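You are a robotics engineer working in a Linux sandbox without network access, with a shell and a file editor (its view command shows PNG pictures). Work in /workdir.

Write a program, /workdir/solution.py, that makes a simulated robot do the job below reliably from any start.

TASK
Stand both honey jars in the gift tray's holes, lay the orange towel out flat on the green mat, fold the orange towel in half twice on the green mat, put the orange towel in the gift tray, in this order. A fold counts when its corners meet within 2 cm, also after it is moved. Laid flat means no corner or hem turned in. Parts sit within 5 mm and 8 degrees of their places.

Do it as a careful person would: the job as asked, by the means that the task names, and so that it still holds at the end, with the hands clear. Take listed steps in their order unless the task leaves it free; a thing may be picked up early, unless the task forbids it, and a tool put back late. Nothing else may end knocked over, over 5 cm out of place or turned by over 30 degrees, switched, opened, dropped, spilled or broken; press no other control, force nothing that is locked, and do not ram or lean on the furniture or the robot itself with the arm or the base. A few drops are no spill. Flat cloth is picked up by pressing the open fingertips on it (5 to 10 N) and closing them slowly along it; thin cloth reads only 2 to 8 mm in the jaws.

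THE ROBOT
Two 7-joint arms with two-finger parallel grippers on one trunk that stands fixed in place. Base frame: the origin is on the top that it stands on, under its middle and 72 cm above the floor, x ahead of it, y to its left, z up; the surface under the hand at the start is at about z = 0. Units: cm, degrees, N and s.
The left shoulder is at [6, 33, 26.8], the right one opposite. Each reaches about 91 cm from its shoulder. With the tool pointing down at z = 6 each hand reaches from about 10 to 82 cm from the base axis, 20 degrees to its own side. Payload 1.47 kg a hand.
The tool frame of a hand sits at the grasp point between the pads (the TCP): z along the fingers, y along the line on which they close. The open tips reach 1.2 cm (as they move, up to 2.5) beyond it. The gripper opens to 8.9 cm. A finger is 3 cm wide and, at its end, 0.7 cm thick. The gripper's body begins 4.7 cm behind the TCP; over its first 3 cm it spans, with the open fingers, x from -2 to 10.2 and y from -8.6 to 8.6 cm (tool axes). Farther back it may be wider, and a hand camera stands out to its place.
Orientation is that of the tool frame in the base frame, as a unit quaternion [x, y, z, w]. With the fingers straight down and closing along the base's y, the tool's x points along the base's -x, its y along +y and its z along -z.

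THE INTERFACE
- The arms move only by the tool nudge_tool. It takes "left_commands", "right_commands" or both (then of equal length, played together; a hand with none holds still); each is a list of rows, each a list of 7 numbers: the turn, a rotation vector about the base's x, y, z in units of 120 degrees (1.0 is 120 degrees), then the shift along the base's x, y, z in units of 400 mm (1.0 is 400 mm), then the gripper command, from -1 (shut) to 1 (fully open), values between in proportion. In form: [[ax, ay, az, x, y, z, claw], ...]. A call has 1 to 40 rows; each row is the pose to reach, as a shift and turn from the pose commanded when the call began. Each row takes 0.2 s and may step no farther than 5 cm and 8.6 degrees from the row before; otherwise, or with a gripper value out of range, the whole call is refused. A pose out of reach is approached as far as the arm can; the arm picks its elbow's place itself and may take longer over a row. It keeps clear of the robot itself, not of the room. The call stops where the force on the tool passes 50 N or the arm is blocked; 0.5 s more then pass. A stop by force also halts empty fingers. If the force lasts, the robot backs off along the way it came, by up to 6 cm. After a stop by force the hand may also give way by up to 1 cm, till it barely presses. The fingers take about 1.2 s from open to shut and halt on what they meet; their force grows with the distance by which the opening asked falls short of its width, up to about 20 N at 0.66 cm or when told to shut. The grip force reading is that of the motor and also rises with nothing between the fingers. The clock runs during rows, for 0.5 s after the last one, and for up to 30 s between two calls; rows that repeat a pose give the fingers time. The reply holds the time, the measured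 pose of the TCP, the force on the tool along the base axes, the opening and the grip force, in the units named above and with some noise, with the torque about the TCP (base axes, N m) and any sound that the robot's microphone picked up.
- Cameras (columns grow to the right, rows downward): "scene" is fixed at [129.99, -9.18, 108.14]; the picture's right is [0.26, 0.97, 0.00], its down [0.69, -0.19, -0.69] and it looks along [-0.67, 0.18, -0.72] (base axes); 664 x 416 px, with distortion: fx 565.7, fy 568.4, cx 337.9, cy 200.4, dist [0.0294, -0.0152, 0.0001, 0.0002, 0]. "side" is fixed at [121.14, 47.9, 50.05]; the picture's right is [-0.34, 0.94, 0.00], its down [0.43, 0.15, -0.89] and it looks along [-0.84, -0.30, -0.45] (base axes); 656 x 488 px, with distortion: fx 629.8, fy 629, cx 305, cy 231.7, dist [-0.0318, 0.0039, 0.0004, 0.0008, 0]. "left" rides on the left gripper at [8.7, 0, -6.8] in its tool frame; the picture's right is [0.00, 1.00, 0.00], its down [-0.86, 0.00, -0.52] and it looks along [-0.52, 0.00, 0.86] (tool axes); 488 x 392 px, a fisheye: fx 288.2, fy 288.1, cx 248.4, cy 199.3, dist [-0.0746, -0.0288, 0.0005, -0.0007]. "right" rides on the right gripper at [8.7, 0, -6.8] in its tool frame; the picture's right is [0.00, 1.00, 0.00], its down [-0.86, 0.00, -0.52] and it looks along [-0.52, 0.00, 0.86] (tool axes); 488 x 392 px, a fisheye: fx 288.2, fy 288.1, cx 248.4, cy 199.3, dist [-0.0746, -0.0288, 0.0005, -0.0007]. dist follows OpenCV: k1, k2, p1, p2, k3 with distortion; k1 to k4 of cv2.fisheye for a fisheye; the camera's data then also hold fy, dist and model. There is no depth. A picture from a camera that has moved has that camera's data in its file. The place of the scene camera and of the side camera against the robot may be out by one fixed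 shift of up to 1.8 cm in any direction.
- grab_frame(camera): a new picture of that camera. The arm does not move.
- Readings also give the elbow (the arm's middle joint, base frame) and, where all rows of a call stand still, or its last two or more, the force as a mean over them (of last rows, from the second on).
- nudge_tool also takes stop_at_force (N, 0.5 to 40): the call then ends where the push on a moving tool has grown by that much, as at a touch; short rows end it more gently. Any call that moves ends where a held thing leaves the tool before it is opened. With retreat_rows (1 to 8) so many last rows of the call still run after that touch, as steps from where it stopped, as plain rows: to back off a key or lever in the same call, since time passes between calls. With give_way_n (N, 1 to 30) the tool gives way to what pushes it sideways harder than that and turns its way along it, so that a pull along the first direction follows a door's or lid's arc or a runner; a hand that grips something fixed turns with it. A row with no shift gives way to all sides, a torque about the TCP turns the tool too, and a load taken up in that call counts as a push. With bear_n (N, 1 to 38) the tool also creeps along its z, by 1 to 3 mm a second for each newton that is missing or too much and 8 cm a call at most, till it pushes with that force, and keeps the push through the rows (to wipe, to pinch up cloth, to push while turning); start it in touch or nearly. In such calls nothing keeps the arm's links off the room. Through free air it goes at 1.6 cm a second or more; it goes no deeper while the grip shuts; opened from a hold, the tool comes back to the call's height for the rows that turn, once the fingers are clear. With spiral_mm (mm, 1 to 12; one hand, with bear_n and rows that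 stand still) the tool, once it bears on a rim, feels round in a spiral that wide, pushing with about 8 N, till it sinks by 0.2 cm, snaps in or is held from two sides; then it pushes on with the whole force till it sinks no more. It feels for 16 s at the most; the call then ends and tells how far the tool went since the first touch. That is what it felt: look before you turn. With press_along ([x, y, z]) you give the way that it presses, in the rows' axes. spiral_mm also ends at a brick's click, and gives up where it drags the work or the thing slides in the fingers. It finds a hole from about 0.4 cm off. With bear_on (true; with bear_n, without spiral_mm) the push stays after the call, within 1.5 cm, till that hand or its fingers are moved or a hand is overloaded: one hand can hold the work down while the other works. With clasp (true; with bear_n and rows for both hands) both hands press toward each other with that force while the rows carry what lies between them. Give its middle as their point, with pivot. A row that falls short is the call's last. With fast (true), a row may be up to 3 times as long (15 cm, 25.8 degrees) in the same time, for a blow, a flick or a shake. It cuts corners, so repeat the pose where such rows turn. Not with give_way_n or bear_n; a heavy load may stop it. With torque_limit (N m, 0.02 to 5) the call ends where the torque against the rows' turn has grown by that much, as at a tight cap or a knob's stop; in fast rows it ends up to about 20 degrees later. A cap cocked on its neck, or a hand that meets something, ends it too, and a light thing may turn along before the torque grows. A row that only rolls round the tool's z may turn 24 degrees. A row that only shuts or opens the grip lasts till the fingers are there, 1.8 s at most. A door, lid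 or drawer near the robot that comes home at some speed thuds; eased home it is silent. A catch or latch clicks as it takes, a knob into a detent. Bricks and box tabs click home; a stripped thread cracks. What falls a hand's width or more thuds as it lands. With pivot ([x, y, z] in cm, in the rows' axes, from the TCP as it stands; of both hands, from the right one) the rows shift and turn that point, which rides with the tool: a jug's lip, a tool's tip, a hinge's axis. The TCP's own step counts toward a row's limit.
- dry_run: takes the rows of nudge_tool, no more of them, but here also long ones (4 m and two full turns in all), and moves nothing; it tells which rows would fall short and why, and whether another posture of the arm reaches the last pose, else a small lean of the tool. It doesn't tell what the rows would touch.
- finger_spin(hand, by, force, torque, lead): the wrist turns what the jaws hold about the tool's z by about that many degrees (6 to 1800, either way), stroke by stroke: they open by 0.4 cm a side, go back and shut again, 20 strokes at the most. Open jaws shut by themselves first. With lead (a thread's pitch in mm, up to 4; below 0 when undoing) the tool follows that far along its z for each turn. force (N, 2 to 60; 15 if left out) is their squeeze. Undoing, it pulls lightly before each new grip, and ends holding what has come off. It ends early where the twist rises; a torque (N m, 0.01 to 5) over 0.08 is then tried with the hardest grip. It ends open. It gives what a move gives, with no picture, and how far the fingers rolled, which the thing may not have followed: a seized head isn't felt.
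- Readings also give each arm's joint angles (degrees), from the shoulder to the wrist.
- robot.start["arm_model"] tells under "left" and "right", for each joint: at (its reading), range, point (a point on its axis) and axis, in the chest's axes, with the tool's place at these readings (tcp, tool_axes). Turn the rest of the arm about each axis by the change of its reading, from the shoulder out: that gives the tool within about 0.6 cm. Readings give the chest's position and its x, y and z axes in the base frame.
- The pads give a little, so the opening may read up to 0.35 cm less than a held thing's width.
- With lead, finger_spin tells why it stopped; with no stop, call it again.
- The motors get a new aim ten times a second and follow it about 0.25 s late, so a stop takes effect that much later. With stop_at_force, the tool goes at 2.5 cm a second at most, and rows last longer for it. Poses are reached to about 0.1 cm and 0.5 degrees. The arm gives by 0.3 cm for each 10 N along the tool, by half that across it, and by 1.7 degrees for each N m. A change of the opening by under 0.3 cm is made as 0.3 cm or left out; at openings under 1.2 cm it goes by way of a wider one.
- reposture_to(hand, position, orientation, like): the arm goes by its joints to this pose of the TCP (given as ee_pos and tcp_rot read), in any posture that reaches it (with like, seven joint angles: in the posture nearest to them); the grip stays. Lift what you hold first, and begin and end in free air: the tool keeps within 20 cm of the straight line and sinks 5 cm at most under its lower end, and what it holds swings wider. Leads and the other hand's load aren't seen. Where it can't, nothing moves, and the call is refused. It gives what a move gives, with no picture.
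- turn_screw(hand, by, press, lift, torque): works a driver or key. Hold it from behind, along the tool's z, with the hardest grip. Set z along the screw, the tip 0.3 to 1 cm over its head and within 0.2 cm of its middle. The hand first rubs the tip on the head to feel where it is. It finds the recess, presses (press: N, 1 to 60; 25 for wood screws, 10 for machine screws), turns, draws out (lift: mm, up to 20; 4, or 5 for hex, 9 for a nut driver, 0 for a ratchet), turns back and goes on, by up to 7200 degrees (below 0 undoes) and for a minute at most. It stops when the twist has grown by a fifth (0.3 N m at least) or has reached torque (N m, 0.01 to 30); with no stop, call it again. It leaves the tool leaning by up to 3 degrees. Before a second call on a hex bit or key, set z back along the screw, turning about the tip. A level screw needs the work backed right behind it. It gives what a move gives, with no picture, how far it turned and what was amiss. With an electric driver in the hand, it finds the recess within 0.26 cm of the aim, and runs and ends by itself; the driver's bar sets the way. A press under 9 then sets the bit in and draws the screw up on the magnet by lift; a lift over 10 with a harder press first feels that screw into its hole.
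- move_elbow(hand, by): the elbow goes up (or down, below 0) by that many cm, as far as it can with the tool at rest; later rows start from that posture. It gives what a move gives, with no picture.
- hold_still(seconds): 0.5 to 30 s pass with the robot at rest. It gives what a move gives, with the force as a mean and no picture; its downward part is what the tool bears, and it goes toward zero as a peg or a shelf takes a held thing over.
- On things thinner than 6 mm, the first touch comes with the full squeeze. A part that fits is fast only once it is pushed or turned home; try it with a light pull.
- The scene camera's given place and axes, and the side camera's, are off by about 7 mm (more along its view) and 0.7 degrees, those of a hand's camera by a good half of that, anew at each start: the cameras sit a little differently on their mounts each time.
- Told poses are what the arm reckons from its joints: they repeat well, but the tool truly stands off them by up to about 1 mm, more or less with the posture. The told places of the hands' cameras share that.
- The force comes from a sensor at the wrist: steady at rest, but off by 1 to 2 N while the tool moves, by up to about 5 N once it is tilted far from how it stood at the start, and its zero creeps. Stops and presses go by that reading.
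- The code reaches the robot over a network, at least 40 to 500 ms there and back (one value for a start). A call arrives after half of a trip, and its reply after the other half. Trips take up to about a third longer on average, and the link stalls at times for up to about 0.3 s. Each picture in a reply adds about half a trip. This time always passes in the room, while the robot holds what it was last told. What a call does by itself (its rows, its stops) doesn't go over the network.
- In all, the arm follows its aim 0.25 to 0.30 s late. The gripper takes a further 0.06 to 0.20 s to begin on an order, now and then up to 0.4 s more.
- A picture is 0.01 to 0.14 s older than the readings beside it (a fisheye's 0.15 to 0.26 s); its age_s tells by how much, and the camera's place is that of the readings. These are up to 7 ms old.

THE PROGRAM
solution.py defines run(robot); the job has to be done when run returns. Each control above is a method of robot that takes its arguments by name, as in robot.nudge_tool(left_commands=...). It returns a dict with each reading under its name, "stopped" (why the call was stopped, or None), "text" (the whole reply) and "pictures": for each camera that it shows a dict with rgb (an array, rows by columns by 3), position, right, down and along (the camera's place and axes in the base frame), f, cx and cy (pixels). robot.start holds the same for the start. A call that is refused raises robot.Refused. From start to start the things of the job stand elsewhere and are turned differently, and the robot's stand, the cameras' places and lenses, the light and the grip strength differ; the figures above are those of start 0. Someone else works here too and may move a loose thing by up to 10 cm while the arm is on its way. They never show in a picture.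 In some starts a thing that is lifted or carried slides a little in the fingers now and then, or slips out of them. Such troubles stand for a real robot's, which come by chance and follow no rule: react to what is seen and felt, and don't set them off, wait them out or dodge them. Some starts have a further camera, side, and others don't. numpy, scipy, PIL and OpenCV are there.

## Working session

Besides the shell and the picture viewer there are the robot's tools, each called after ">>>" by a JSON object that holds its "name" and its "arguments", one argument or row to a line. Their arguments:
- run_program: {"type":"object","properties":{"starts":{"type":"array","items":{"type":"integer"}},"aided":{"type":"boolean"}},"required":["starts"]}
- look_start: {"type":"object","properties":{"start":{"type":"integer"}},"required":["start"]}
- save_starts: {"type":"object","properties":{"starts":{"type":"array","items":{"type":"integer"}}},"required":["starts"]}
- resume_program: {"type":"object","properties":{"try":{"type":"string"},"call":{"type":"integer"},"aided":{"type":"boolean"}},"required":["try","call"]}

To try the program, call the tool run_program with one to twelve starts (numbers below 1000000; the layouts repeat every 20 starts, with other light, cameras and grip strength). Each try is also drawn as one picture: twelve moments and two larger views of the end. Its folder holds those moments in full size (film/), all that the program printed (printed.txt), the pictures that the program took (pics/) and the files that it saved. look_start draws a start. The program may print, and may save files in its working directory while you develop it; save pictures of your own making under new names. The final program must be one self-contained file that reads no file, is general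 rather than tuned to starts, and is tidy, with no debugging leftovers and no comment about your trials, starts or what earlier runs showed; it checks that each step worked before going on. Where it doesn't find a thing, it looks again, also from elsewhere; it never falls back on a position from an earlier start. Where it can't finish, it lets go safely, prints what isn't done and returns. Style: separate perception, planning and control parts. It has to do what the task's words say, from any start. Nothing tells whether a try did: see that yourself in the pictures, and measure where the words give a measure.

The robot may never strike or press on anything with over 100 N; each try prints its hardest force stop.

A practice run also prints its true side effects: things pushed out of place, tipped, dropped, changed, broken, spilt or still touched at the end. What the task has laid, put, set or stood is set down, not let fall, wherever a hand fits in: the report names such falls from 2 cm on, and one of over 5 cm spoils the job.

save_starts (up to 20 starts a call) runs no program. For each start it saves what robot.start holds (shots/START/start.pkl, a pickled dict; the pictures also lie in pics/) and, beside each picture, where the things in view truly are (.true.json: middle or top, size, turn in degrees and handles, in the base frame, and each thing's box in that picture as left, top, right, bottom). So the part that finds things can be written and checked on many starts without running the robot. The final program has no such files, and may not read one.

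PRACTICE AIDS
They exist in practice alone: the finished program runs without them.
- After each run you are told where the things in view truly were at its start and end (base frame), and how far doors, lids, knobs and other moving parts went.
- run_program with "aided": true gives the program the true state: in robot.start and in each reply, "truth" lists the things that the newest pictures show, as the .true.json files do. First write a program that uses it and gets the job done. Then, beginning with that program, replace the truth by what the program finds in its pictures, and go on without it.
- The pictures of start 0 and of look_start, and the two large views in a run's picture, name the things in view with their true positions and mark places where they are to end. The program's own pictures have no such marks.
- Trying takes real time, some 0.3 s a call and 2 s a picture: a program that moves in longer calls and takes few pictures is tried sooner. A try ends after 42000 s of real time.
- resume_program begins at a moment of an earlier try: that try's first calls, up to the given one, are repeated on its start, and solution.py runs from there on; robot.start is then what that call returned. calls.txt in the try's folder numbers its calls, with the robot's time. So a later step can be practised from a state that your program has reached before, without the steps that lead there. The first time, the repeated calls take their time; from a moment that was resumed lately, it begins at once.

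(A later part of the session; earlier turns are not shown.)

```bash
cd /workdir; sed -n 1,620p src/e_job.py
```

```text
# ------------------------------------------------------------------ the job

class Job:
    def __init__(self, robot):
        self.hands = Hands(robot)
        self.mounts = {hand: np.zeros(6) for hand in HANDS}
        self.mat = self.brink = self.tray = self.hem_phase = None

    # Looking

    def look(self, hand, goal, **others):
        return View(self.hands.picture(hand, goal, **others), self.mounts[hand])

    def search(self, what, lookouts, find):
        """Looks from one place after another till find makes the thing out."""
        for xy, height in lookouts:
            hand = nearest_hand(np.array(xy))
            other = other_than(hand)
            found = find(self.look(hand, watching(xy, height), **{other: parked(other)}))
            if found is not None:
                return found
        raise Setback(f'{what} is nowhere to be seen')

    def survey(self):
        """Finds the mat, and by its straight sides how the hand cameras truly sit."""
        self.hands.reposture('right', pose((35, -30), 30))
        self.hands.reposture('left', pose((38, 22), 32))
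        mat = self.search('the mat', [((40, 12), 46), ((40, -20), 46), ((40, 40), 46)], rough_mat)
        over = np.array([max(mat.middle[0], 32.), mat.middle[1]])
        pictures = [('left', self.hands.picture('left', watching(over + [0, y], height, yaw, pitch), right=parked('right')))
                    for y, height, yaw, pitch in ((-7, 42, 100, 31), (0, 46, 180, 20), (11, 40, 260, 25))]
        mat = Rectangle.around(np.concatenate([mat_points(View(picture)) for _, picture in pictures]))
        pictures += [('right', self.hands.picture('right', watching(over - [0, 8], 42, yaw, 25.), left=parked('left')))
                     for yaw in (200, 265)]
        self.mat, self.mounts = fit_mat(pictures, mat)
        self.brink = find_brink(View(pictures[0][1], self.mounts['left']), self.mat)

    def beside_mat(self, x, y):
        return np.array([max(self.mat.middle[0] + x, 30.), self.mat.middle[1] + y])

    def locate_tray(self):
        lookouts = [(self.beside_mat(x, y), 44) for x, y in ((4, 37), (12, 30), (-4, 42), (4, -37))]
        self.tray = self.search('the tray', lookouts, find_tray)

    def loose_jars(self, hand, seated):
        """Where jars stand beside the tray; if there are none, one that has fallen is stood there first."""
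        def find(view):
            lids = [lid for lid in find_lids(view, view.origin[:2], 32.)
                    if self.tray.outside(view.on_level(view.pixels(np.r_[lid, JAR_HEIGHT]), HOLE_RIM)) > -1.
                    and self.tray.outside(lid) > 1. and clear_of_robot(lid) > 0]
            righted = (self.right_jar(hand, near, 5., seated) for near in ([] if lids else find_stray_jars(view, seated)))
            return lids or next(([jar] for jar in righted if jar is not None), None)

        lookouts = [(self.beside_mat(x, y), 40) for x, y in ((2, 14), (4, 42), (8, -5), (-8, 0), (0, -20), (-12, 55))]
        return self.search('a jar', lookouts, find)

    def silhouette(self, xy, height=46., hand='left', z=.3, **others):
        return towel_on_mat(self.look(hand, watching(xy, height), **others), self.mat, self.brink, z)

    def measure(self, expected, z=.3):
        """Looks at the towel where it should lie as that rectangle; returns its silhouette and true rectangle."""
        cloth = self.silhouette(expected.middle, min(max(expected.size) + 6., 46.), z=z, right=parked('right'))
        return cloth, cloth.rectangle(expected.size)

    def look_into_tray(self):
        rough = compartment_of(self.tray)
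        view = self.look('left', watching(rough.place(2., 0.), 31.))
        return view, find_compartment(view, rough)

    def locate_heap(self):
        lookouts = [(self.beside_mat(x, y), 44) for x, y in ((5, -22), (5, 5), (15, -35), (-5, -40))]
        with suppress(Setback):
            return self.search('the towel', lookouts, lambda view: find_heap(view, self.mat, self.tray))
        self.locate_tray()
        view, compartment = self.look_into_tray()
        return compartment.place(*np.clip(compartment.local(towel_in_tray(view, compartment).inside.mean(0)), -3.5, 3.5))

    # The jars

    def stand_jars(self):
        self.locate_tray()
        hand = nearest_hand(self.tray.middle)
        holes = sorted(HOLES, key=lambda hole: np.linalg.norm(self.tray.place(*hole) - SHOULDER[hand]))
        if np.linalg.norm(lean_to_reach(hand, self.tray.place(*holes[0]))) < 5:
            holes.reverse()
        for count, hole in enumerate(holes):
            self.fill_hole(hand, hole, holes[:count])

    def look_closely(self, hand, xy, height, off=0.):
        return self.look(hand, fingertips(hand, xy, height, easy_yaw(hand, xy) + off, FULL_GAP))

    def fill_hole(self, hand, hole, filled):
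        for count in range(7):
            place, seated = self.tray.place(*hole), [self.tray.place(*other) for other in filled]
            for off in (-60., 60., 0.) if count else (0.,):
                view = self.look_closely(hand, place, 17., off)
                if any(np.linalg.norm(lid - place) < 1.1 for lid in find_lids(view, place, 5., JAR_HEIGHT + TRAY_FLOOR)):
                    return
            try:
                place = find_hole(view, place)
                if place is None:
                    raise Setback('the hole is not where it was')
                self.move_jar(hand, place, seated)
            except Setback:
                self.free_hands()
                self.locate_tray()
                with suppress(Setback):
                    self.right_jar(hand, self.tray.place(*np.mean(HOLES, axis=0)), 9., seated)
                self.free_hands()
        raise Setback('a jar does not stand in its hole')

    def move_jar(self, hand, hole, seated):
        jars = sorted(self.loose_jars(hand, seated), key=lambda jar: min(
            np.linalg.norm(jar - hole), 2 * np.linalg.norm(jar - self.open_spot(hand))))
        others = jars[1:] + seated
        for take, put in jar_grips(hand, jars[0], hole, others)[:12]:
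            if self.hands.can_follow({hand: way_round(hand, self.hands.aim[hand], take, 16.)
                                      + way_round(hand, take, put, 16.)}):
                break
        else:
            raise Setback('the jar is out of reach')
        view = self.look(hand, changed(take, z=19., gap=FULL_GAP))
        lids = [lid for lid in find_lids(view, jars[0], 14.) if all(np.linalg.norm(lid - other) > 2. for other in others)]
        if not lids:
            self.right_jar(hand, jars[0], 9., others)
        lids = [lid for lid in lids if np.linalg.norm(lid - jars[0]) < 2.]
        if not lids:
            raise Setback('the jar is not where it was')
        take = changed(take, xy=lids[0])
        self.hands.take_jar(hand, take)
        take, put = changed(take, gap=0.), changed(put, gap=0.)
        way = way_round(hand, take, raised(put, 5.), JAR_GRIP + TRAY_RIM + 2.)
        if any(distance_to_way(way, other) < 8.2 for other in others):
            way = way_round(hand, take, raised(put, 5.), JAR_GRIP + JAR_HEIGHT + 3.)
        self.hands.carry({hand: way})
        try:
            self.hands.seat_jar(hand, put)
        except Setback:
            self.hands.carry({hand: way_round(hand, self.hands.aim[hand], raised(take, 3.), 18.)})
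            raise
        self.hands.let_go([hand], JAR_GAP - .3)

    def open_spot(self, hand):
        return SHOULDER[hand] + 46. * unit(self.mat.middle + [13., -15.] - SHOULDER[hand])

    def right_jar(self, hand, near, reach, seated):
        """Stands the jar that has fallen near that place on the mat and returns where; None if there is no jar."""
        hands, spot = self.hands, self.open_spot(hand)
        obstacles = np.r_[tray_rims(self.tray), jar_walls(seated)]
        for _ in range(6):
            over = SHOULDER[hand] + unit(near - SHOULDER[hand]) * np.clip(np.linalg.norm(near - SHOULDER[hand]), 19., 62.)
            views = [self.look_closely(hand, over, 20., off) for off in (-90., 0., 90.)]
            for jar in find_standing_jars(views, near, reach):
                if all(np.linalg.norm(jar - other) > 3. for other in seated):
                    return jar
            jar = fit_jar(views, near, reach, seated)
            if jar is None:
                return None
            middle, axis = jar
            for take, put in rightings(hand, middle, axis, spot, obstacles):
                if hands.can_follow({hand: way_round(hand, hands.aim[hand], take, 16.)}):
                    hands.take_jar(hand, take)
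                    hands.carry({hand: way_round(hand, hands.aim[hand], put, 17. if self.tray.outside(near) < 9. else 8.)})
                    hands.put_back([hand])
                    hands.rest([hand])
                    near, reach = spot, 7.
                    break
            else:
                start, end = freeing(hand, middle, axis, spot, obstacles)
                hands.rub({hand: [raised(start, .5), end]}, 3.)
                near, reach = end[:2], 7.
        raise Setback('a jar lies on its side')

    # Spreading the towel

    def insist(self, hands, pinch):
        """Calls pinch, with the number of the try, till it doesn't fail."""
        for count in range(2):
            try:
                return pinch(count)
            except Setback:
                self.hands.put_back([hand for hand in hands if self.hands.at(hand)[2] < 8.] or hands)
        return pinch(2)

    def take_tip(self, hand, over, direction, **others):
        """Pinches the corner that sticks out farthest in that direction."""
        def pinch(count):
            tip = self.silhouette(over, 36., hand, **others).tip(direction)
            self.hands.pinch({hand: tip_grip(hand, *tip, .4 * count)})

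        self.insist([hand], pinch)

    def lane(self):
        """The x along which the towel is trailed, well away from the table's edge."""
        return min(self.brink - 19., 36.)

    def trail(self, hand):
        """Trails the towel, held anywhere, over the mat; the left hand takes the corner that comes last."""
        x, y = self.lane(), self.mat.middle[1]
        side, first, clear = (1, min(y + 22., 28.), 42.) if hand == 'left' else (-1, y - 33., 24.)
        top = pose((x, first), 42.)
        self.hands.carry({hand: [changed(self.hands.aim[hand], z=clear), top, top, top] + [
            pose((x, first - side * along), z, lean=(0., -side * lean)) for along, z, lean in ((2, 39, 0), (42, 21, 15), (49, 4.5, 25))]})
        self.hands.let_go([hand], 6.)
        self.take_tip('left', (max(x, 31.), first - 22. * side), heading(90 * side), right=parked('right'))

    def take_heap(self, hand, heap):
        """Pinches the towel anywhere."""
        grip, other = fingertips(hand, heap, .3, 180., 7.), other_than(hand)
        self.hands.travel({other: parked(other), hand: raised(grip, 7.)})
        self.hands.lower(hand, grip, 4.)
        self.hands.gather([hand], 2., 5.)

    def take_corner(self):
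        """Gets a corner of the towel into the left hand."""
        if not any(map(self.hands.holds, HANDS)):
            heap = self.locate_heap()
            if self.mat.outside(heap) < -6.:
                self.take_tip('left', (max(heap[0], 32.), heap[1]), heading(-55.), right=parked('right'))
            else:
                self.take_heap('left' if heap[1] > self.mat.middle[1] else 'right', heap)
        if self.hands.holds('right'):
            self.trail('right')

    def take_diagonal(self, middle):
        """From one corner in the left hand to opposite corners in both; returns their distance."""
        hands, x = self.hands, self.lane() - 1.
        top, over = fingertips('left', (x, -2.), 53., lean=25. * heading(-50)), (max(x + 1., 31.), 8.)
        for _ in range(4):
            hands.carry({'left': [changed(hands.aim['left'], z=max(hands.aim['left'][2], 24.)), top, top, top,
                                  raised(top, -2.), pose((x + 1., 32), 37.), pose((x + 1., 37), 29.)]})
            tail = None
            with suppress(Setback):
                tail = self.silhouette(over, 36., 'right').tip(heading(-90))[0]
            if tail is None or tail[1] > 18.:
                hands.travel({'right': parked('right')})
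                self.trail('left')
                continue
            self.take_tip('right', over, heading(-90))
            hands.carry(in_turn(both_hands(middle, 30., 30.)))
            span = hands.stretch(middle, 30., 47.)
            if span > TOWEL_LENGTH - 4.:
                return span
            self.keep_towel_in('right')
            self.trail('right')
        raise Setback('the hands do not get opposite corners')

    def take_long_hem(self):
        """From any heap to both hands holding the ends of a long hem; returns their distance."""
        hands, near = self.hands, min(self.brink - 24., 25.)
        y = self.mat.middle[1] + near - 29.
        start, end = np.array([min(self.brink - 4., 53.), y]), np.array([near, y])
        self.take_corner()
        span = self.take_diagonal(start)
        self.lay(start, end, span, 25.)
        hands.carry(in_turn(*[both_hands(end, span - 3., 7.)] * 2))
        view = View(hands.snapshot('right'), self.mounts['right'])
        hand, side = ('left', 1) if stripe_bearing(view, end + [3.5, 14. - span / 2]) > 0 else ('right', -1)
        hands.carry(in_turn(both_hands(end, span, .8)))
        hands.let_go([hand])
        self.take_tip(hand, (min(start[0] - 7., 44.), y + 8. * side), heading(25 * side))

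        middle = np.array([30., self.mat.middle[1] - 1.])
        hands.carry(in_turn(both_hands(middle, 26., 34.)))
        span = hands.stretch(middle, 34., 42.)
        if not TOWEL_WIDTH - 1. < span < TOWEL_LENGTH - 1.7:
            self.keep_towel_in(hand)
            raise Setback('the hands do not hold a long hem')
        return span

    def lay(self, start, end, span, hanging):
        first, *stations = laying_down(start, end, span, hanging)
        self.hands.carry(in_turn(first, first))
        self.hands.carry(in_turn(*stations), step=2.5)

    def spread(self):
        """Lays the towel flat and returns its rectangle.

        The held hem is let go just beyond the table's edge, where its creases fall open, and then drawn back.
        One hand or the other has the towel all that time.
        """
        hands, place, (start, end) = self.hands, spreading_place(self.mat), laying_lane(self.mat, self.brink)
        self.lay(start, end, self.take_long_hem(), TOWEL_WIDTH - 1.)
        hands.let_go(['left'])
        cloth = self.silhouette((self.brink - 16., end[1] + 3.), 42.)
        seen = cloth.rectangle(place.size)
        if abs(seen.size[1] - TOWEL_LENGTH) > 6. or cloth.outline[:, 0].min() > self.brink - 17.:
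            raise Setback('the towel did not open out')

        sheet = replace(seen, middle=seen.place((TOWEL_WIDTH - seen.size[0]) / 2, 0.), size=place.size)
        spots = {'left': (-6., 17.), 'right': (-12.5, -14.)} if place.turn else {'left': (-12.5, 16.), 'right': (-12.5, -16.)}
        hands.reach_down({'left': fingertips('left', sheet.place(*spots['left']))})
        hands.pin('left')
        hands.let_go(['right'])
        hands.reach_down({'right': fingertips('right', sheet.place(*spots['right']))})
        hands.stroke({hand: [fingertips(hand, place.place(*spot))] for hand, spot in spots.items()})
        return self.square_up(self.smooth_corners(place))

    def smooth_corners(self, sheet):
        """Strokes out the corners that are bent or turned in, and returns the flat towel's rectangle."""
        for tolerance in (.55, .8, 1.):
            cloth, sheet = self.measure(replace(sheet, size=TOWEL_SIZE))
            bent = [corner for corner in sheet.corners() if clear_of_robot(corner) > 6.
                    and cloth.missing(corner) > tolerance + np.clip(self.mat.outside(corner) + 1., 0., 1.)]
            if not bent or tolerance > .8 or cloth.flaw(sheet) > 7. or sheet.size[1] < TOWEL_LENGTH - 2.5:
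                break
            for corner in bent:
                self.smooth_corner(sheet, corner)
        if bent or cloth.flaw(sheet) > 1. or np.abs(sheet.size - TOWEL_SIZE).max() > .9:
            raise Setback('the towel does not lie flat')
        self.hem_phase = sum(cloth.stripe_phase(sheet.place(-sheet.size[0] / 2, y), sheet.axes()[0]) for y in (-8., 0., 8.))
        return sheet

    def square_up(self, sheet):
        """Gives the flat towel the skew at which its corners come to lie on one another."""
        for _ in range(2):
            if abs(BEST_SKEW - sheet.skew) > .8:
                self.hands.rub(in_turn(*squaring(sheet, BEST_SKEW - sheet.skew)))
                sheet = self.measure(sheet)[1]
        return sheet

    def smooth_corner(self, sheet, corner):
        """One hand holds the long hem down while the other strokes along it and out over the corner."""
        end, side = np.sign(sheet.local(corner))
        hand, other = HANDS[::int(side)]

        def on_hem(which, inside):
            return fingertips(which, corner - np.array([1.4 * end, inside * side]) @ sheet.axes(), 0., 180. + sheet.turn)

        self.hands.reach_down({hand: on_hem(hand, 9.), other: on_hem(other, 31.)})
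        self.hands.pin(other)
        self.hands.stroke({hand: [on_hem(hand, -1.5)]}, 2.5)
        self.hands.rise([other])

    # Folding

    def lift_middle(self, sheet, doubled, inset):
        """Pinches both ends of the sheet's middle line; tells whether all layers come up, and evenly."""
        hands, (gap, force) = self.hands, (5.6, 11.) if doubled else (4., 7.)
        try:
            hands.pinch(both_hands(sheet.middle, sheet.size[0] - 2 * inset, 0., sheet.turn, 180. + sheet.turn, gap=gap), force)
            hands.rise(HANDS, 3.)
            even = not doubled or is_even(
                [towel_on_mat(View(hands.snapshot(hand), self.mounts[hand]), self.mat, self.brink).sides(sheet, end)
                 for hand, end in zip(HANDS, (-1, 1))])
        except Setback:
            return False
        return even and all((2.6 if doubled and hand == 'right' else 1.5) * ONE_LAYER < hands.width(hand) < .8 for hand in HANDS)

    def smooth_middle(self, sheet):
        """Draws a ridge along the sheet's middle line flat again, and returns the sheet's new rectangle."""
        for count in range(4):
            cloth, smoothed = self.measure(sheet)
            slack, end = max((sheet.size[1] - cloth.sides(sheet, end).sum(), end) for end in (-1, 1))
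            if not .6 < slack < 9. or count == 3:
                break
            middle = sheet.place(max(end * (sheet.size[0] / 2 - 3.), 20. - sheet.middle[0]), 0.)
            self.hands.rub(in_turn(*(both_hands(middle, span, 0., sheet.turn - 90., sheet.turn + 180.)
                                     for span in (20., 21. + slack))), 3.)
        if cloth.flaw(smoothed) > 1.4 or np.abs(smoothed.size - sheet.size).max() > 1.2:
            raise Setback('the towel is out of shape')
        return smoothed

    def fold(self, sheet, doubled):
        """Folds the sheet in half along its own x and returns the new rectangle, whose crease faces the robot."""
        hands, size = self.hands, np.array([sheet.size[1] / 2, sheet.size[0]])
        for count in range(3):
            if count:
                sheet = self.smooth_middle(sheet)
            if self.lift_middle(sheet, doubled, (1.6 if doubled else 1.4) + .4 * count):
                break
            hands.put_back(HANDS)
        else:
            raise Setback('the towel does not come up evenly')
        crease = np.array([min(self.brink - 4., 56.) - size[0], max(self.mat.corners()[:, 1].min() + size[1] / 2 + 2.5, 0.)])
        hands.carry(in_turn(*combing(sheet, hands.span(), self.brink, crease, 35 if doubled else 20)), step=2.2)
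        hands.set_gap(HANDS, 3.)
        hands.move({hand: [changed(hands.aim[hand], shift=(-3., 0., 0.), lean=hands.aim[hand][4:6] - [7., 0.])] for hand in HANDS}, step=1.5)
        hands.rise(HANDS)
        hands.rest(HANDS)
        cloth, folded = self.measure(Rectangle(crease + [size[0] / 2, 0.], 0., size), z=.6)
        if not (is_neat(cloth, folded, size) and (doubled or hems_meet(cloth, folded))):
            raise Setback('the corners of the fold do not meet')
        return folded

    def unbend_corners(self, folded):
        """Makes the open corners of the towel, folded once, lie down, and returns its new rectangle."""
        self.hands.rub({hand: unbending(hand, folded.place(*(folded.size / 2 * [1, side])), -unit([1, side] @ folded.axes()))
                        for hand, side in zip(HANDS, (1, -1))}, 6.)
        return self.measure(folded, z=.6)[1]

    def press_out(self, hand, packet, height):
        for way in pressing_out(hand, packet, height):
            self.hands.rub({hand: way}, 6.5)

    def corners_meet(self, cloth, packet, within=1.55):
        shortfalls = [cloth.shortfall(packet, end, self.hem_phase) for end in (-1, 1)]
        return is_neat(cloth, packet, PACKET_SIZE) and np.max(shortfalls) < within

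    def fold_twice(self, sheet):
        """Returns the packet's rectangle; its spine is on its own plus y side and its corners are at its minus x end."""
        folded = self.fold(self.unbend_corners(self.fold(sheet, doubled=False)), doubled=True)
        self.press_out('right', folded.crosswise(), .5)
        turned = Rectangle(np.array([np.clip(self.mat.middle[0] + 5., 30., 39.), self.mat.middle[1] - 7.]), 0., PACKET_SIZE)
        self.hands.rub({'left': [fingertips('left', place.middle, .3, place.turn + 90., 7.8) for place in (folded.crosswise(), turned)]})
        for count in range(2):
            cloth, packet = self.measure(turned, z=.6)
            if self.corners_meet(cloth, packet):
                return packet
            if count or np.abs(packet.size - PACKET_SIZE).max() > 2.5:
                raise Setback('the corners of the folds do not meet')
            self.press_out('left', packet, .5)

    # Packing

    def take_spine(self, packet):
        """The right hand holds the packet's spine up, so that the left can clamp all layers flat at its middle."""
        hands, (pleat, held_up) = self.hands, raising_spine(packet)
        hands.pinch({'right': pleat}, 6., 1.8)
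        hands.carry({'right': [held_up]}, step=2.)
        way = clamping_spine(packet, hands.tips('right'))
        hands.travel({'left': changed(way[0], shift=(0., 9., 8.))})
        hands.move({'left': way}, step=2.5)
        hands.carry({'left': [changed(way[-1], gap=gap) for gap in (3., 1.5, 0., 0.)]})
        along, outward = packet.axes()
        hands.move({'right': [changed(held_up, shift=(*2. * along, -1.))]})
        hands.set_gap(['right'], 4.)
        hands.move({'right': [changed(hands.aim['right'], shift=(*(x * along + y * outward), z))
                              for x, y, z in ((2., -4., 5.), (2., -20., 12.))]})

    def pack(self, packet):
        """Draws the packet into the tray by its spine."""
        self.locate_tray()
        compartment = self.look_into_tray()[1]
        self.take_spine(self.measure(packet, z=.6)[1])
        self.hands.carry({'left': over_the_rim(self.hands.tips('left')[:2], compartment)}, step=2.)
        self.hands.let_go(['left'], 3.)
        self.check_packet()

    def check_packet(self):
        """Smooths the packet in the tray if its corners have parted. Its closed corner may stand up a little."""
        for count in range(3):
            cloth = towel_in_tray(*self.look_into_tray())
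            cloth.disregard(cloth.rectangle(PACKET_SIZE).corners()[2], 9.)
            packet = cloth.rectangle(PACKET_SIZE)
            if self.corners_meet(cloth, packet, 1.55 if count else 1.):
                return
            if count > 1 or np.abs(packet.size - PACKET_SIZE).max() > 2.5:
                raise Setback('the towel does not lie neatly in the tray')
            self.press_out('left', packet, TRAY_FLOOR + .5)

    # After a setback

    def bring_down(self, holding):
        """Takes the held towel over the mat and lowers it till it lies there."""
        hands = self.hands
        shift = [self.lane() - 3., self.mat.middle[1] - 8.] - np.mean([hands.tips(hand)[:2] for hand in holding], axis=0)
        clear = 16. if len(holding) == 2 else 36.
        hands.follow({hand: [raised(hands.aim[hand], max(16. - hands.at(hand)[2], 0.))]
                      + [fingertips(hand, hands.tips(hand)[:2] + shift, z, hands.aim[hand][3])
                         for z in (max(hands.tips(hand)[2], clear), 6.)] for hand in holding}, step=3.)

    def keep_towel_in(self, hand):
        """Leaves the towel in that hand, or else in the other, and takes the free hand out of the way."""
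        hands = self.hands
        if all(map(hands.holds, HANDS)):
            self.bring_down(HANDS)
        free = [other_than(hand)] if hands.holds(hand) else [each for each in HANDS if not hands.holds(each)]
        hands.let_go(free, 6.)
        hands.rest(free)

    def free_hands(self):
        """Sets down whatever the hands hold and takes them aside."""
        hands = self.hands
        hands.call('hold_still', seconds=1.)
        holding = [hand for hand in HANDS if hands.holds(hand)]
        if holding and max(map(hands.width, holding)) < 3.:
            if len(holding) == 1:
                self.keep_towel_in(*holding)
            self.bring_down(holding)
        if holding:
            hands.put_back(holding)
        for hand in HANDS:
            if hands.at(hand)[2] < 16.:
                hands.let_go([hand], max(hands.width(hand), JAR_GAP))
        hands.rest(HANDS)

    def recover(self, keep_hold):
        """Gets ready to spread the towel anew; a corner that is still held saves looking for one."""
        if keep_hold:
            with suppress(Setback):
                return self.keep_towel_in('left')
        self.free_hands()

    def fold_and_pack(self):
        """Goes through all steps of the towel, and from the beginning again where one does not come out well."""
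        for attempt in range(ATTEMPTS):
            began = self.hands.readings['time']
            try:
                return self.pack(self.fold_twice(self.spread()))
            except Setback:
                if attempt == ATTEMPTS - 1:
                    raise
                self.recover(keep_hold=self.hands.readings['time'] - began > 30.)


def run(robot):
    job = Job(robot)
    steps = [(job.survey, 'find the mat'), (job.stand_jars, 'stand both jars in the holes'),
             (job.fold_and_pack, 'lay the towel flat, fold it twice and put it in the tray')]
    try:
        while steps:
            steps[0][0]()
            steps.pop(0)
    except Setback as setback:
        print(f'Not done, because {setback}:', '; '.join(name for _, name in steps))
    with suppress(Setback):
        job.free_hands()
```

```bash
cd /workdir; cat src/a_head.py src/c_planning.py
```

```text
"""Stand the honey jars in the gift tray, spread the towel on the mat, fold it twice and put it in the tray.

Lengths are in cm, angles in degrees, forces in N, all in the robot's base frame.
"""
from contextlib import suppress
from dataclasses import dataclass, replace
from itertools import product

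import cv2
import numpy as np
from scipy.optimize import differential_evolution, least_squares
from scipy.spatial.transform import Rotation

cv2.setNumThreads(1)

HANDS = ('left', 'right')
SHOULDER = {'left': np.array([6., 33.]), 'right': np.array([6., -33.])}
FEET, FOOT_RADIUS = (*SHOULDER.values(), np.zeros(2)), 6.3
CAMERA_IN_TOOL = (8.7, 0., -6.8)
WRIST_TO_TOOL, FULL_GAP = 25.8, 8.9

MAT_SIZE = 46., 51.
JAR_RADIUS, JAR_HEIGHT, LID_RADIUS = 2.6, 7.6, 2.52
JAR_GRIP, JAR_GAP = 6.3, 7.
TRAY_SIZE, TRAY_RIM, TRAY_FLOOR = np.array([36., 21.8]), 3.6, .5
HOLES, HOLE_RADIUS, HOLE_RIM = ((-14.2, -7.), (-14.2, 7.)), 2.78, 2.5
COMPARTMENT, COMPARTMENT_SIZE = (3.5, 0.), np.array([27.5, 20.4])
TOWEL_LENGTH, TOWEL_WIDTH = 43., 31.5
TOWEL_SIZE = np.array([TOWEL_WIDTH, TOWEL_LENGTH])
PACKET_SIZE = np.array([TOWEL_LENGTH, TOWEL_WIDTH]) / 2
STRIPE_PITCH, BEST_SKEW = 4.85, .9
ONE_LAYER = .125
ATTEMPTS = 10


class Setback(Exception):
    """A step did not come out as planned."""


def unit(v):
    return np.asarray(v, float) / (np.linalg.norm(v, axis=-1, keepdims=True) + 1e-9)


def heading(angle):
    return np.array([np.cos(np.radians(angle)), np.sin(np.radians(angle))])


def bearing(v):
    return float(np.degrees(np.arctan2(v[1], v[0])))


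def normal(v):
    return np.array([-v[1], v[0]])


def nearest_turn(angle, wanted, period=180.):
    """The angle, changed by whole periods, that comes closest to the wanted one."""
    return angle + period * round((wanted - angle) / period)


# ----------------------------------------------------------------- planning

def pose(xy, z, yaw=180., lean=(0., 0.), gap=0.):
    """A hand's pose. At yaw 180 its camera is on the far side; lean is where and how far the fingers point."""
    return np.array([xy[0], xy[1], z, yaw, lean[0], lean[1], gap], float)


def changed(old, xy=None, z=None, yaw=None, lean=None, gap=None, shift=(0., 0., 0.)):
    new = old.copy()
    for part, value in ((slice(0, 2), xy), (2, z), (3, yaw), (slice(4, 6), lean), (6, gap)):
        if value is not None:
            new[part] = value
    new[:3] += shift
    return new


def raised(old, by):
    return changed(old, shift=(0., 0., by))


def orientation(p):
    lean = Rotation.from_rotvec([p[5], -p[4], 0], degrees=True)
    return lean * Rotation.from_euler('z', p[3], degrees=True) * Rotation.from_quat([0, 1, 0, 0])


def pose_of(xyz, turned, yaw, gap):
    """The pose of a hand at that place and in that orientation; of its yaws, the one nearest to the given one."""
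    fingers = turned.apply([0, 0, 1])
    lean = unit(fingers[:2]) * np.degrees(np.arccos(np.clip(-fingers[2], -1, 1)))
    upright = Rotation.from_rotvec([-lean[1], lean[0], 0], degrees=True) * turned
    return pose(xyz, xyz[2], nearest_turn(bearing(upright.apply([-1, 0, 0])), yaw, 360.), lean, gap)


def other_than(hand):
    return HANDS[hand == 'left']


def nearest_hand(xy):
    return min(HANDS, key=lambda hand: np.linalg.norm(xy - SHOULDER[hand]))


def easy_yaw(hand, xy):
    """The yaw at which the wrist is in the middle of its range."""
    return bearing(xy - SHOULDER[hand]) + 180.


def lean_to_reach(hand, xy):
    """Close to its shoulder or to the trunk a hand has to point its fingers toward them."""
    inward = SHOULDER[hand] - xy
    return (unit(inward) * np.interp(np.linalg.norm(inward), [11., 14., 22.], [36., 22., 0.])
            - unit(xy) * np.interp(np.linalg.norm(xy), [8., 15.], [20., 0.]))


def wrists_have_room(station):
    wrists = {hand: (p[:3] - orientation(p).apply([0, 0, WRIST_TO_TOOL]))[:2] for hand, p in station.items()}
    return all(np.linalg.norm(wrist - SHOULDER[hand]) > 21.5 and np.linalg.norm(wrist) > 14.5
               for hand, wrist in wrists.items())


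def level_lean(hand, xy, yaw):
    """The least lean that reaches the place with both fingertips at one height, if there is such a lean."""
    leans = (pitch * heading(yaw) for pitch in sorted(range(-27, 28, 3), key=abs))
    return next((lean for lean in leans if wrists_have_room({hand: pose(xy, 0., yaw, lean)})), lean_to_reach(hand, xy))


def fingertips(hand, xy, height=0., yaw=180., gap=0., lean=(0., 0.)):
    """The pose that has the fingertips at that height over xy."""
    xy, pressing = np.asarray(xy), gap > 2. and height < 1.
    p = pose(xy, height, yaw, lean + (level_lean(hand, xy, yaw) if pressing else lean_to_reach(hand, xy)), gap)
    length = np.interp(gap, [4., 5., 6., 7., 8., FULL_GAP], [2.5, 2.4, 2.25, 2., 1.65, 1.2])
    p[:3] -= orientation(p).apply([0, 0, length])
    return raised(p, np.abs(orientation(p).as_matrix()[2, :2]) @ [1.2, .7])


def watching(xy, height, yaw=180., pitch=13.):
    """The pose that has the camera at that height over xy; at a pitch of 31 it looks straight down."""
    p = pose(xy, height, yaw, -pitch * heading(yaw), FULL_GAP)
    p[:3] -= orientation(p).apply(CAMERA_IN_TOOL)
    return p


def parked(hand):
    return pose(SHOULDER[hand] * [1, 1.55] + [25, 0], 28., gap=FULL_GAP)


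def way_round(hand, start, goal, height, parts=5):
    """Up to the height, in an arc round the shoulder, and down to the goal."""
    def polar(p):
        out = p[:2] - SHOULDER[hand]
        lean = complex(*p[4:6]) / complex(*heading(p[3]))
        return np.array([np.linalg.norm(out), bearing(out), max(p[2], height), p[3], lean.real, lean.imag])

    way = [changed(start, z=max(start[2], height))]
    for radius, azimuth, z, yaw, ahead, aside in np.linspace(polar(start), polar(goal), parts + 1)[1:]:
        lean = ahead * heading(yaw) + aside * heading(yaw + 90)
        way.append(pose(SHOULDER[hand] + radius * heading(azimuth), z, yaw, lean, goal[6]))
    return way + [goal]


def jar_walls(jars):
    return np.array([[*(jar + JAR_RADIUS * heading(angle)), z]
                     for jar in jars for angle in range(0, 360, 20) for z in (4., 6., 8.1)]).reshape(-1, 3)


def compartment_of(tray):
    return Rectangle(tray.place(*COMPARTMENT), nearest_turn(tray.turn, 0.), COMPARTMENT_SIZE)


def tray_rims(tray):
    return np.concatenate([np.linspace([*a, TRAY_RIM], [*b, TRAY_RIM], 40)
                           for corners in (tray.corners(), compartment_of(tray).corners())
                           for a, b in zip(corners, np.roll(corners, 1, 0))])


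def clearance(grip, obstacles):
    """The room between the open gripper at that pose and those points."""
    points = (obstacles - grip[:3]) @ orientation(grip).as_matrix()
    boxes = (([-1.5, -4.6, 0.], [1.5, 4.6, 2.5]), ([-1.5, -6., -2.], [1.5, 6., 0.]),
             ([-2., -8.6, -4.7], [2., 8.6, -2.]), ([-2., -8.6, -12.], [12., 8.6, -4.7]))
    return min(np.linalg.norm(points - np.clip(points, low, high), axis=1).min(initial=2.) for low, high in boxes)


def jar_grips(hand, jar, hole, others):
    """Pairs of poses, for taking the jar and for setting it in the hole, that keep it upright; the best first."""
    def choices(place, z, pitch):
        needed = lean_to_reach(hand, place)
        for off in range(-90, 91, 15):
            yaw = easy_yaw(hand, place) + off
            grip = pose(place, z, yaw, pitch * heading(yaw), JAR_GAP)
            room = clearance(grip, jar_walls(others))
            if room > .4 and grip[4:6] @ unit(needed) >= np.linalg.norm(needed) - 2:
                yield abs(off) / 30 - 2 * room, grip

    pairs = [(pitch / 5 + cost + more, take, put) for pitch in (0., 12., 20., 26., 32.)
             for cost, take in choices(jar, JAR_GRIP, pitch)
             for more, put in choices(hole, JAR_GRIP + TRAY_FLOOR, pitch)]
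    return [pair[1:] for pair in sorted(pairs, key=lambda pair: pair[0])]


def rightings(hand, middle, axis, spot, obstacles):
    """Pairs of poses for taking a fallen jar and for holding it over the spot, turned by up to 90 degrees toward upright."""
    tilt, easy = np.degrees(np.arccos(axis[2])), easy_yaw(hand, middle[:2])
    turn, needed = tilt if tilt < 80 else 90. if tilt < 105 else tilt - 90., lean_to_reach(hand, middle[:2])
    lids = [bearing(axis)] if 15 < tilt < 165 else easy + np.array([180., 135., 225., 90., 270.])
    for side, lid, depth in product((1, -1), lids, (1., 1.9)):
        yaw = nearest_turn(lid + 90. + 90. * side, easy, 360.)
        pitch = np.clip(needed @ heading(yaw), side * turn - 70., side * turn + 45.)
        take = pose(middle[:2], middle[2], yaw, needed + (pitch - needed @ heading(yaw)) * heading(yaw), JAR_GAP)
        take[:3] += (.3 + axis[2]) * axis - orientation(take).apply([0, 0, depth])
        if abs(yaw - easy) < 150. and clearance(take, obstacles) > .15:
            pitch -= side * turn
            yaw = easy_yaw(hand, spot) - 90. * (pitch < -15.)
            yield take, pose(spot, 9., yaw, pitch * heading(yaw))


def freeing(hand, middle, axis, spot, obstacles):
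    """Poses between which the fingers, astride a lying jar, slide it into the open."""
    offsets = middle[:2] - obstacles[:, :2]
    distances = np.linalg.norm(offsets, axis=1)
    shift = 3.5 * unit(unit(distances ** -4) @ offsets) if distances.min() < 8. else 6. * unit(spot - middle[:2])
    yaw = nearest_turn(bearing(axis), easy_yaw(hand, middle[:2]))
    return [fingertips(hand, xy, middle[2] + .75 * JAR_RADIUS, yaw, 3.5) for xy in (middle[:2], middle[:2] + shift)]


def distance_to_way(way, xy):
    points = np.concatenate([np.linspace(a[:2], b[:2], 8) for a, b in zip(way, way[1:])])
    return np.linalg.norm(points - xy, axis=1).min()


def both_hands(middle, span, height, line=-90., yaw=180., lean=(0., 0.), gap=0.):
    """Poses for both hands, span apart; line is the bearing from the left fingertips to the right ones."""
    half = heading(line) * span / 2
    return {hand: fingertips(hand, middle + side * half, height, yaw, gap, lean) for hand, side in zip(HANDS, (-1, 1))}


def in_turn(*stations):
    """Joins poses for several hands into a way for each."""
    return {hand: [station[hand] for station in stations] for hand in stations[0]}


def tip_grip(hand, tip, inward, deeper):
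    """The pose for pinching a corner that lies alone."""
    gap = 4.4 + deeper
    at = tip + (gap / 2 + .3 + deeper) * inward
    return fingertips(hand, at, 0., nearest_turn(bearing(inward) + 90., (easy_yaw(hand, at) + 180) / 2), gap)


def laying_down(start, end, span, hanging):
    """Stations that trail cloth from both hands, from start toward end.

    The way sinks at 45 degrees, but less steeply while the cloth touches down, so that its hem is drawn out.
    """
    length, along, drop = np.linalg.norm(end - start), unit(end - start), hanging + 1.2
    spare = max(length - drop, 3.)
    for part in np.linspace(0, 1, 9):
        done = min(part * drop + spare * np.interp(part, [0, .25, 1], [0, .6, 1]), length)
        yield both_hands(start + along * done, span, hanging + 2. - part * drop)


def combing(sheet, span, brink, crease, most_roll):
    """Stations that take a sheet, lifted by its middle line, to lie doubled with its crease at that place.

    The halves are turned to face the robot, hung over the table's edge and drawn back across it, which keeps
    them straight and together. The hands roll toward the halves, so that the outer one isn't drawn shorter.
    """
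    hanging, y = sheet.size[1] / 2, crease[1]

    def across(x, height, roll):
        return both_hands(np.array([x, y]), span, height, yaw=90., lean=(roll, 0.))

    roll = next((roll for roll in range(most_roll, 0, -5) if wrists_have_room(across(crease[0], 1., roll))), 0)
    turning = np.linspace([*sheet.middle, sheet.turn], [min(brink - 8., 46.), y, -90.], 7)
    return [*(both_hands(np.array(xy), span, hanging + 1.5, line, line + 180.) for *xy, line in turning),
            *[across(brink + 3., hanging + 1.5, most_roll + 10.)] * 3, across(brink + 3., .57 * hanging, most_roll + 10.),
            across(brink - .77 * hanging, .57 * hanging, roll + 10.), across(crease[0], 1., roll)]


def squaring(sheet, by):
    """Stations that draw a flat sheet out along one diagonal, so that its skew changes by that many degrees."""
    diagonal = np.array([24. * np.sign(by), -34.]) @ sheet.axes()
    span, line = np.linalg.norm(diagonal), bearing(diagonal)
    return [both_hands(sheet.middle, span + more, 0., line, line + 270.) for more in (0., .85 * abs(by) + .3)]


def unbending(hand, tip, inward):
    """A way on which one finger stays while the other works a corner to and fro, which takes the crease out of it."""
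    yaw = nearest_turn(bearing(inward) + 90., 180.)
    return [fingertips(hand, tip + (4.8 - gap / 2) * inward, .2, yaw, gap) for gap in (1.6, 4.4, 2.6, 4.8)]


def pressing_out(hand, packet, height):
    """Ways on which one finger holds the packet while the other strokes its hem away from the spine."""
    def astride(behind_spine, gap):
        spot = packet.place(2. - packet.size[0] / 2, packet.size[1] / 2 - behind_spine - gap / 2)
        return fingertips(hand, spot, height, nearest_turn(packet.turn, 135.), gap)

    return [(astride(1.4, 4.5), astride(1.4, 7.5)), (astride(6., 3.), astride(6., 8.))]


def raising_spine(packet):
    """The right hand's poses for pinching a pleat into the packet's closed corner and for holding that up."""
    spot, outward = packet.place(*(packet.size / 2 - [4.2, 1.3])), heading(packet.turn + 90.)
    return [fingertips('right', spot, height, packet.turn + 90., gap, pitch * outward)
            for height, gap, pitch in ((.3, 6.8, 15.), (8.5, 0., 40.))]


def clamping_spine(packet, pleat):
    """The left hand's way to have the spine between its fingers, where that slopes down from the raised pleat."""
    frame = Rotation.from_euler('z', packet.turn, degrees=True)
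    turned = frame * Rotation.align_vectors([(.69, -.24, .68), (.1, -.9, -.42)], [(1, 0, 0), (0, 0, 1)])[0]
    middle = pleat + frame.apply([-3.3, 2.3, -2.7])
    return [pose_of(middle + turned.apply([0., 0., depth]), turned, packet.turn + 135., 6.) for depth in (-8., .5)]


def over_the_rim(held, compartment):
    """The low way on which a packet, held by its spine at that place, is drawn into the compartment from its side.

    The hand leans a little so as to keep the packet's closed end up, which droops more than the other.
    """
    def rolled(xy, height, roll):
        return fingertips('left', xy, height, compartment.turn + 185.5, lean=np.array([.35, -1.]) @ compartment.axes() * roll)

    return [rolled(held + [1., 3.], 5., 40.)] + [
        rolled(compartment.place(.3, y), height, roll)
        for y, height, roll in ((-19.6, 5, 35), (-13.6, 9, 38), (-7.6, 10, 45), (-2.6, 8, 45), (1.8, 5, 40), (4.2, 1.8, 27))]


def laying_lane(mat, brink):
    """The start and end of the way on which the towel is laid; on a short table it starts between the arms."""
    end = np.array([brink + 2.5, mat.middle[1] - 1.])
    if end[0] - TOWEL_WIDTH < 23.:
        return np.array([11., 1.]), np.array([end[0], 3.])
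    return np.array([max(end[0] - TOWEL_WIDTH - 9., 19.), end[1]]), end


def spreading_place(mat):
    """Where the towel is to lie flat: far out on the mat, and a little askew if it has to pass the robot's foot."""
    far, right = min(mat.corners()[:, 0].max() - 3.7, 56.), mat.corners()[:, 1].min() + 3.
    foot = SHOULDER['left'][0] + FOOT_RADIUS
    if far - TOWEL_WIDTH > foot:
        return Rectangle(TOWEL_SIZE / 2 + [far - TOWEL_WIDTH, right], 0., TOWEL_SIZE)
    return Rectangle(TOWEL_SIZE / 2 + [foot - 1.3, right], -5., TOWEL_SIZE)
```

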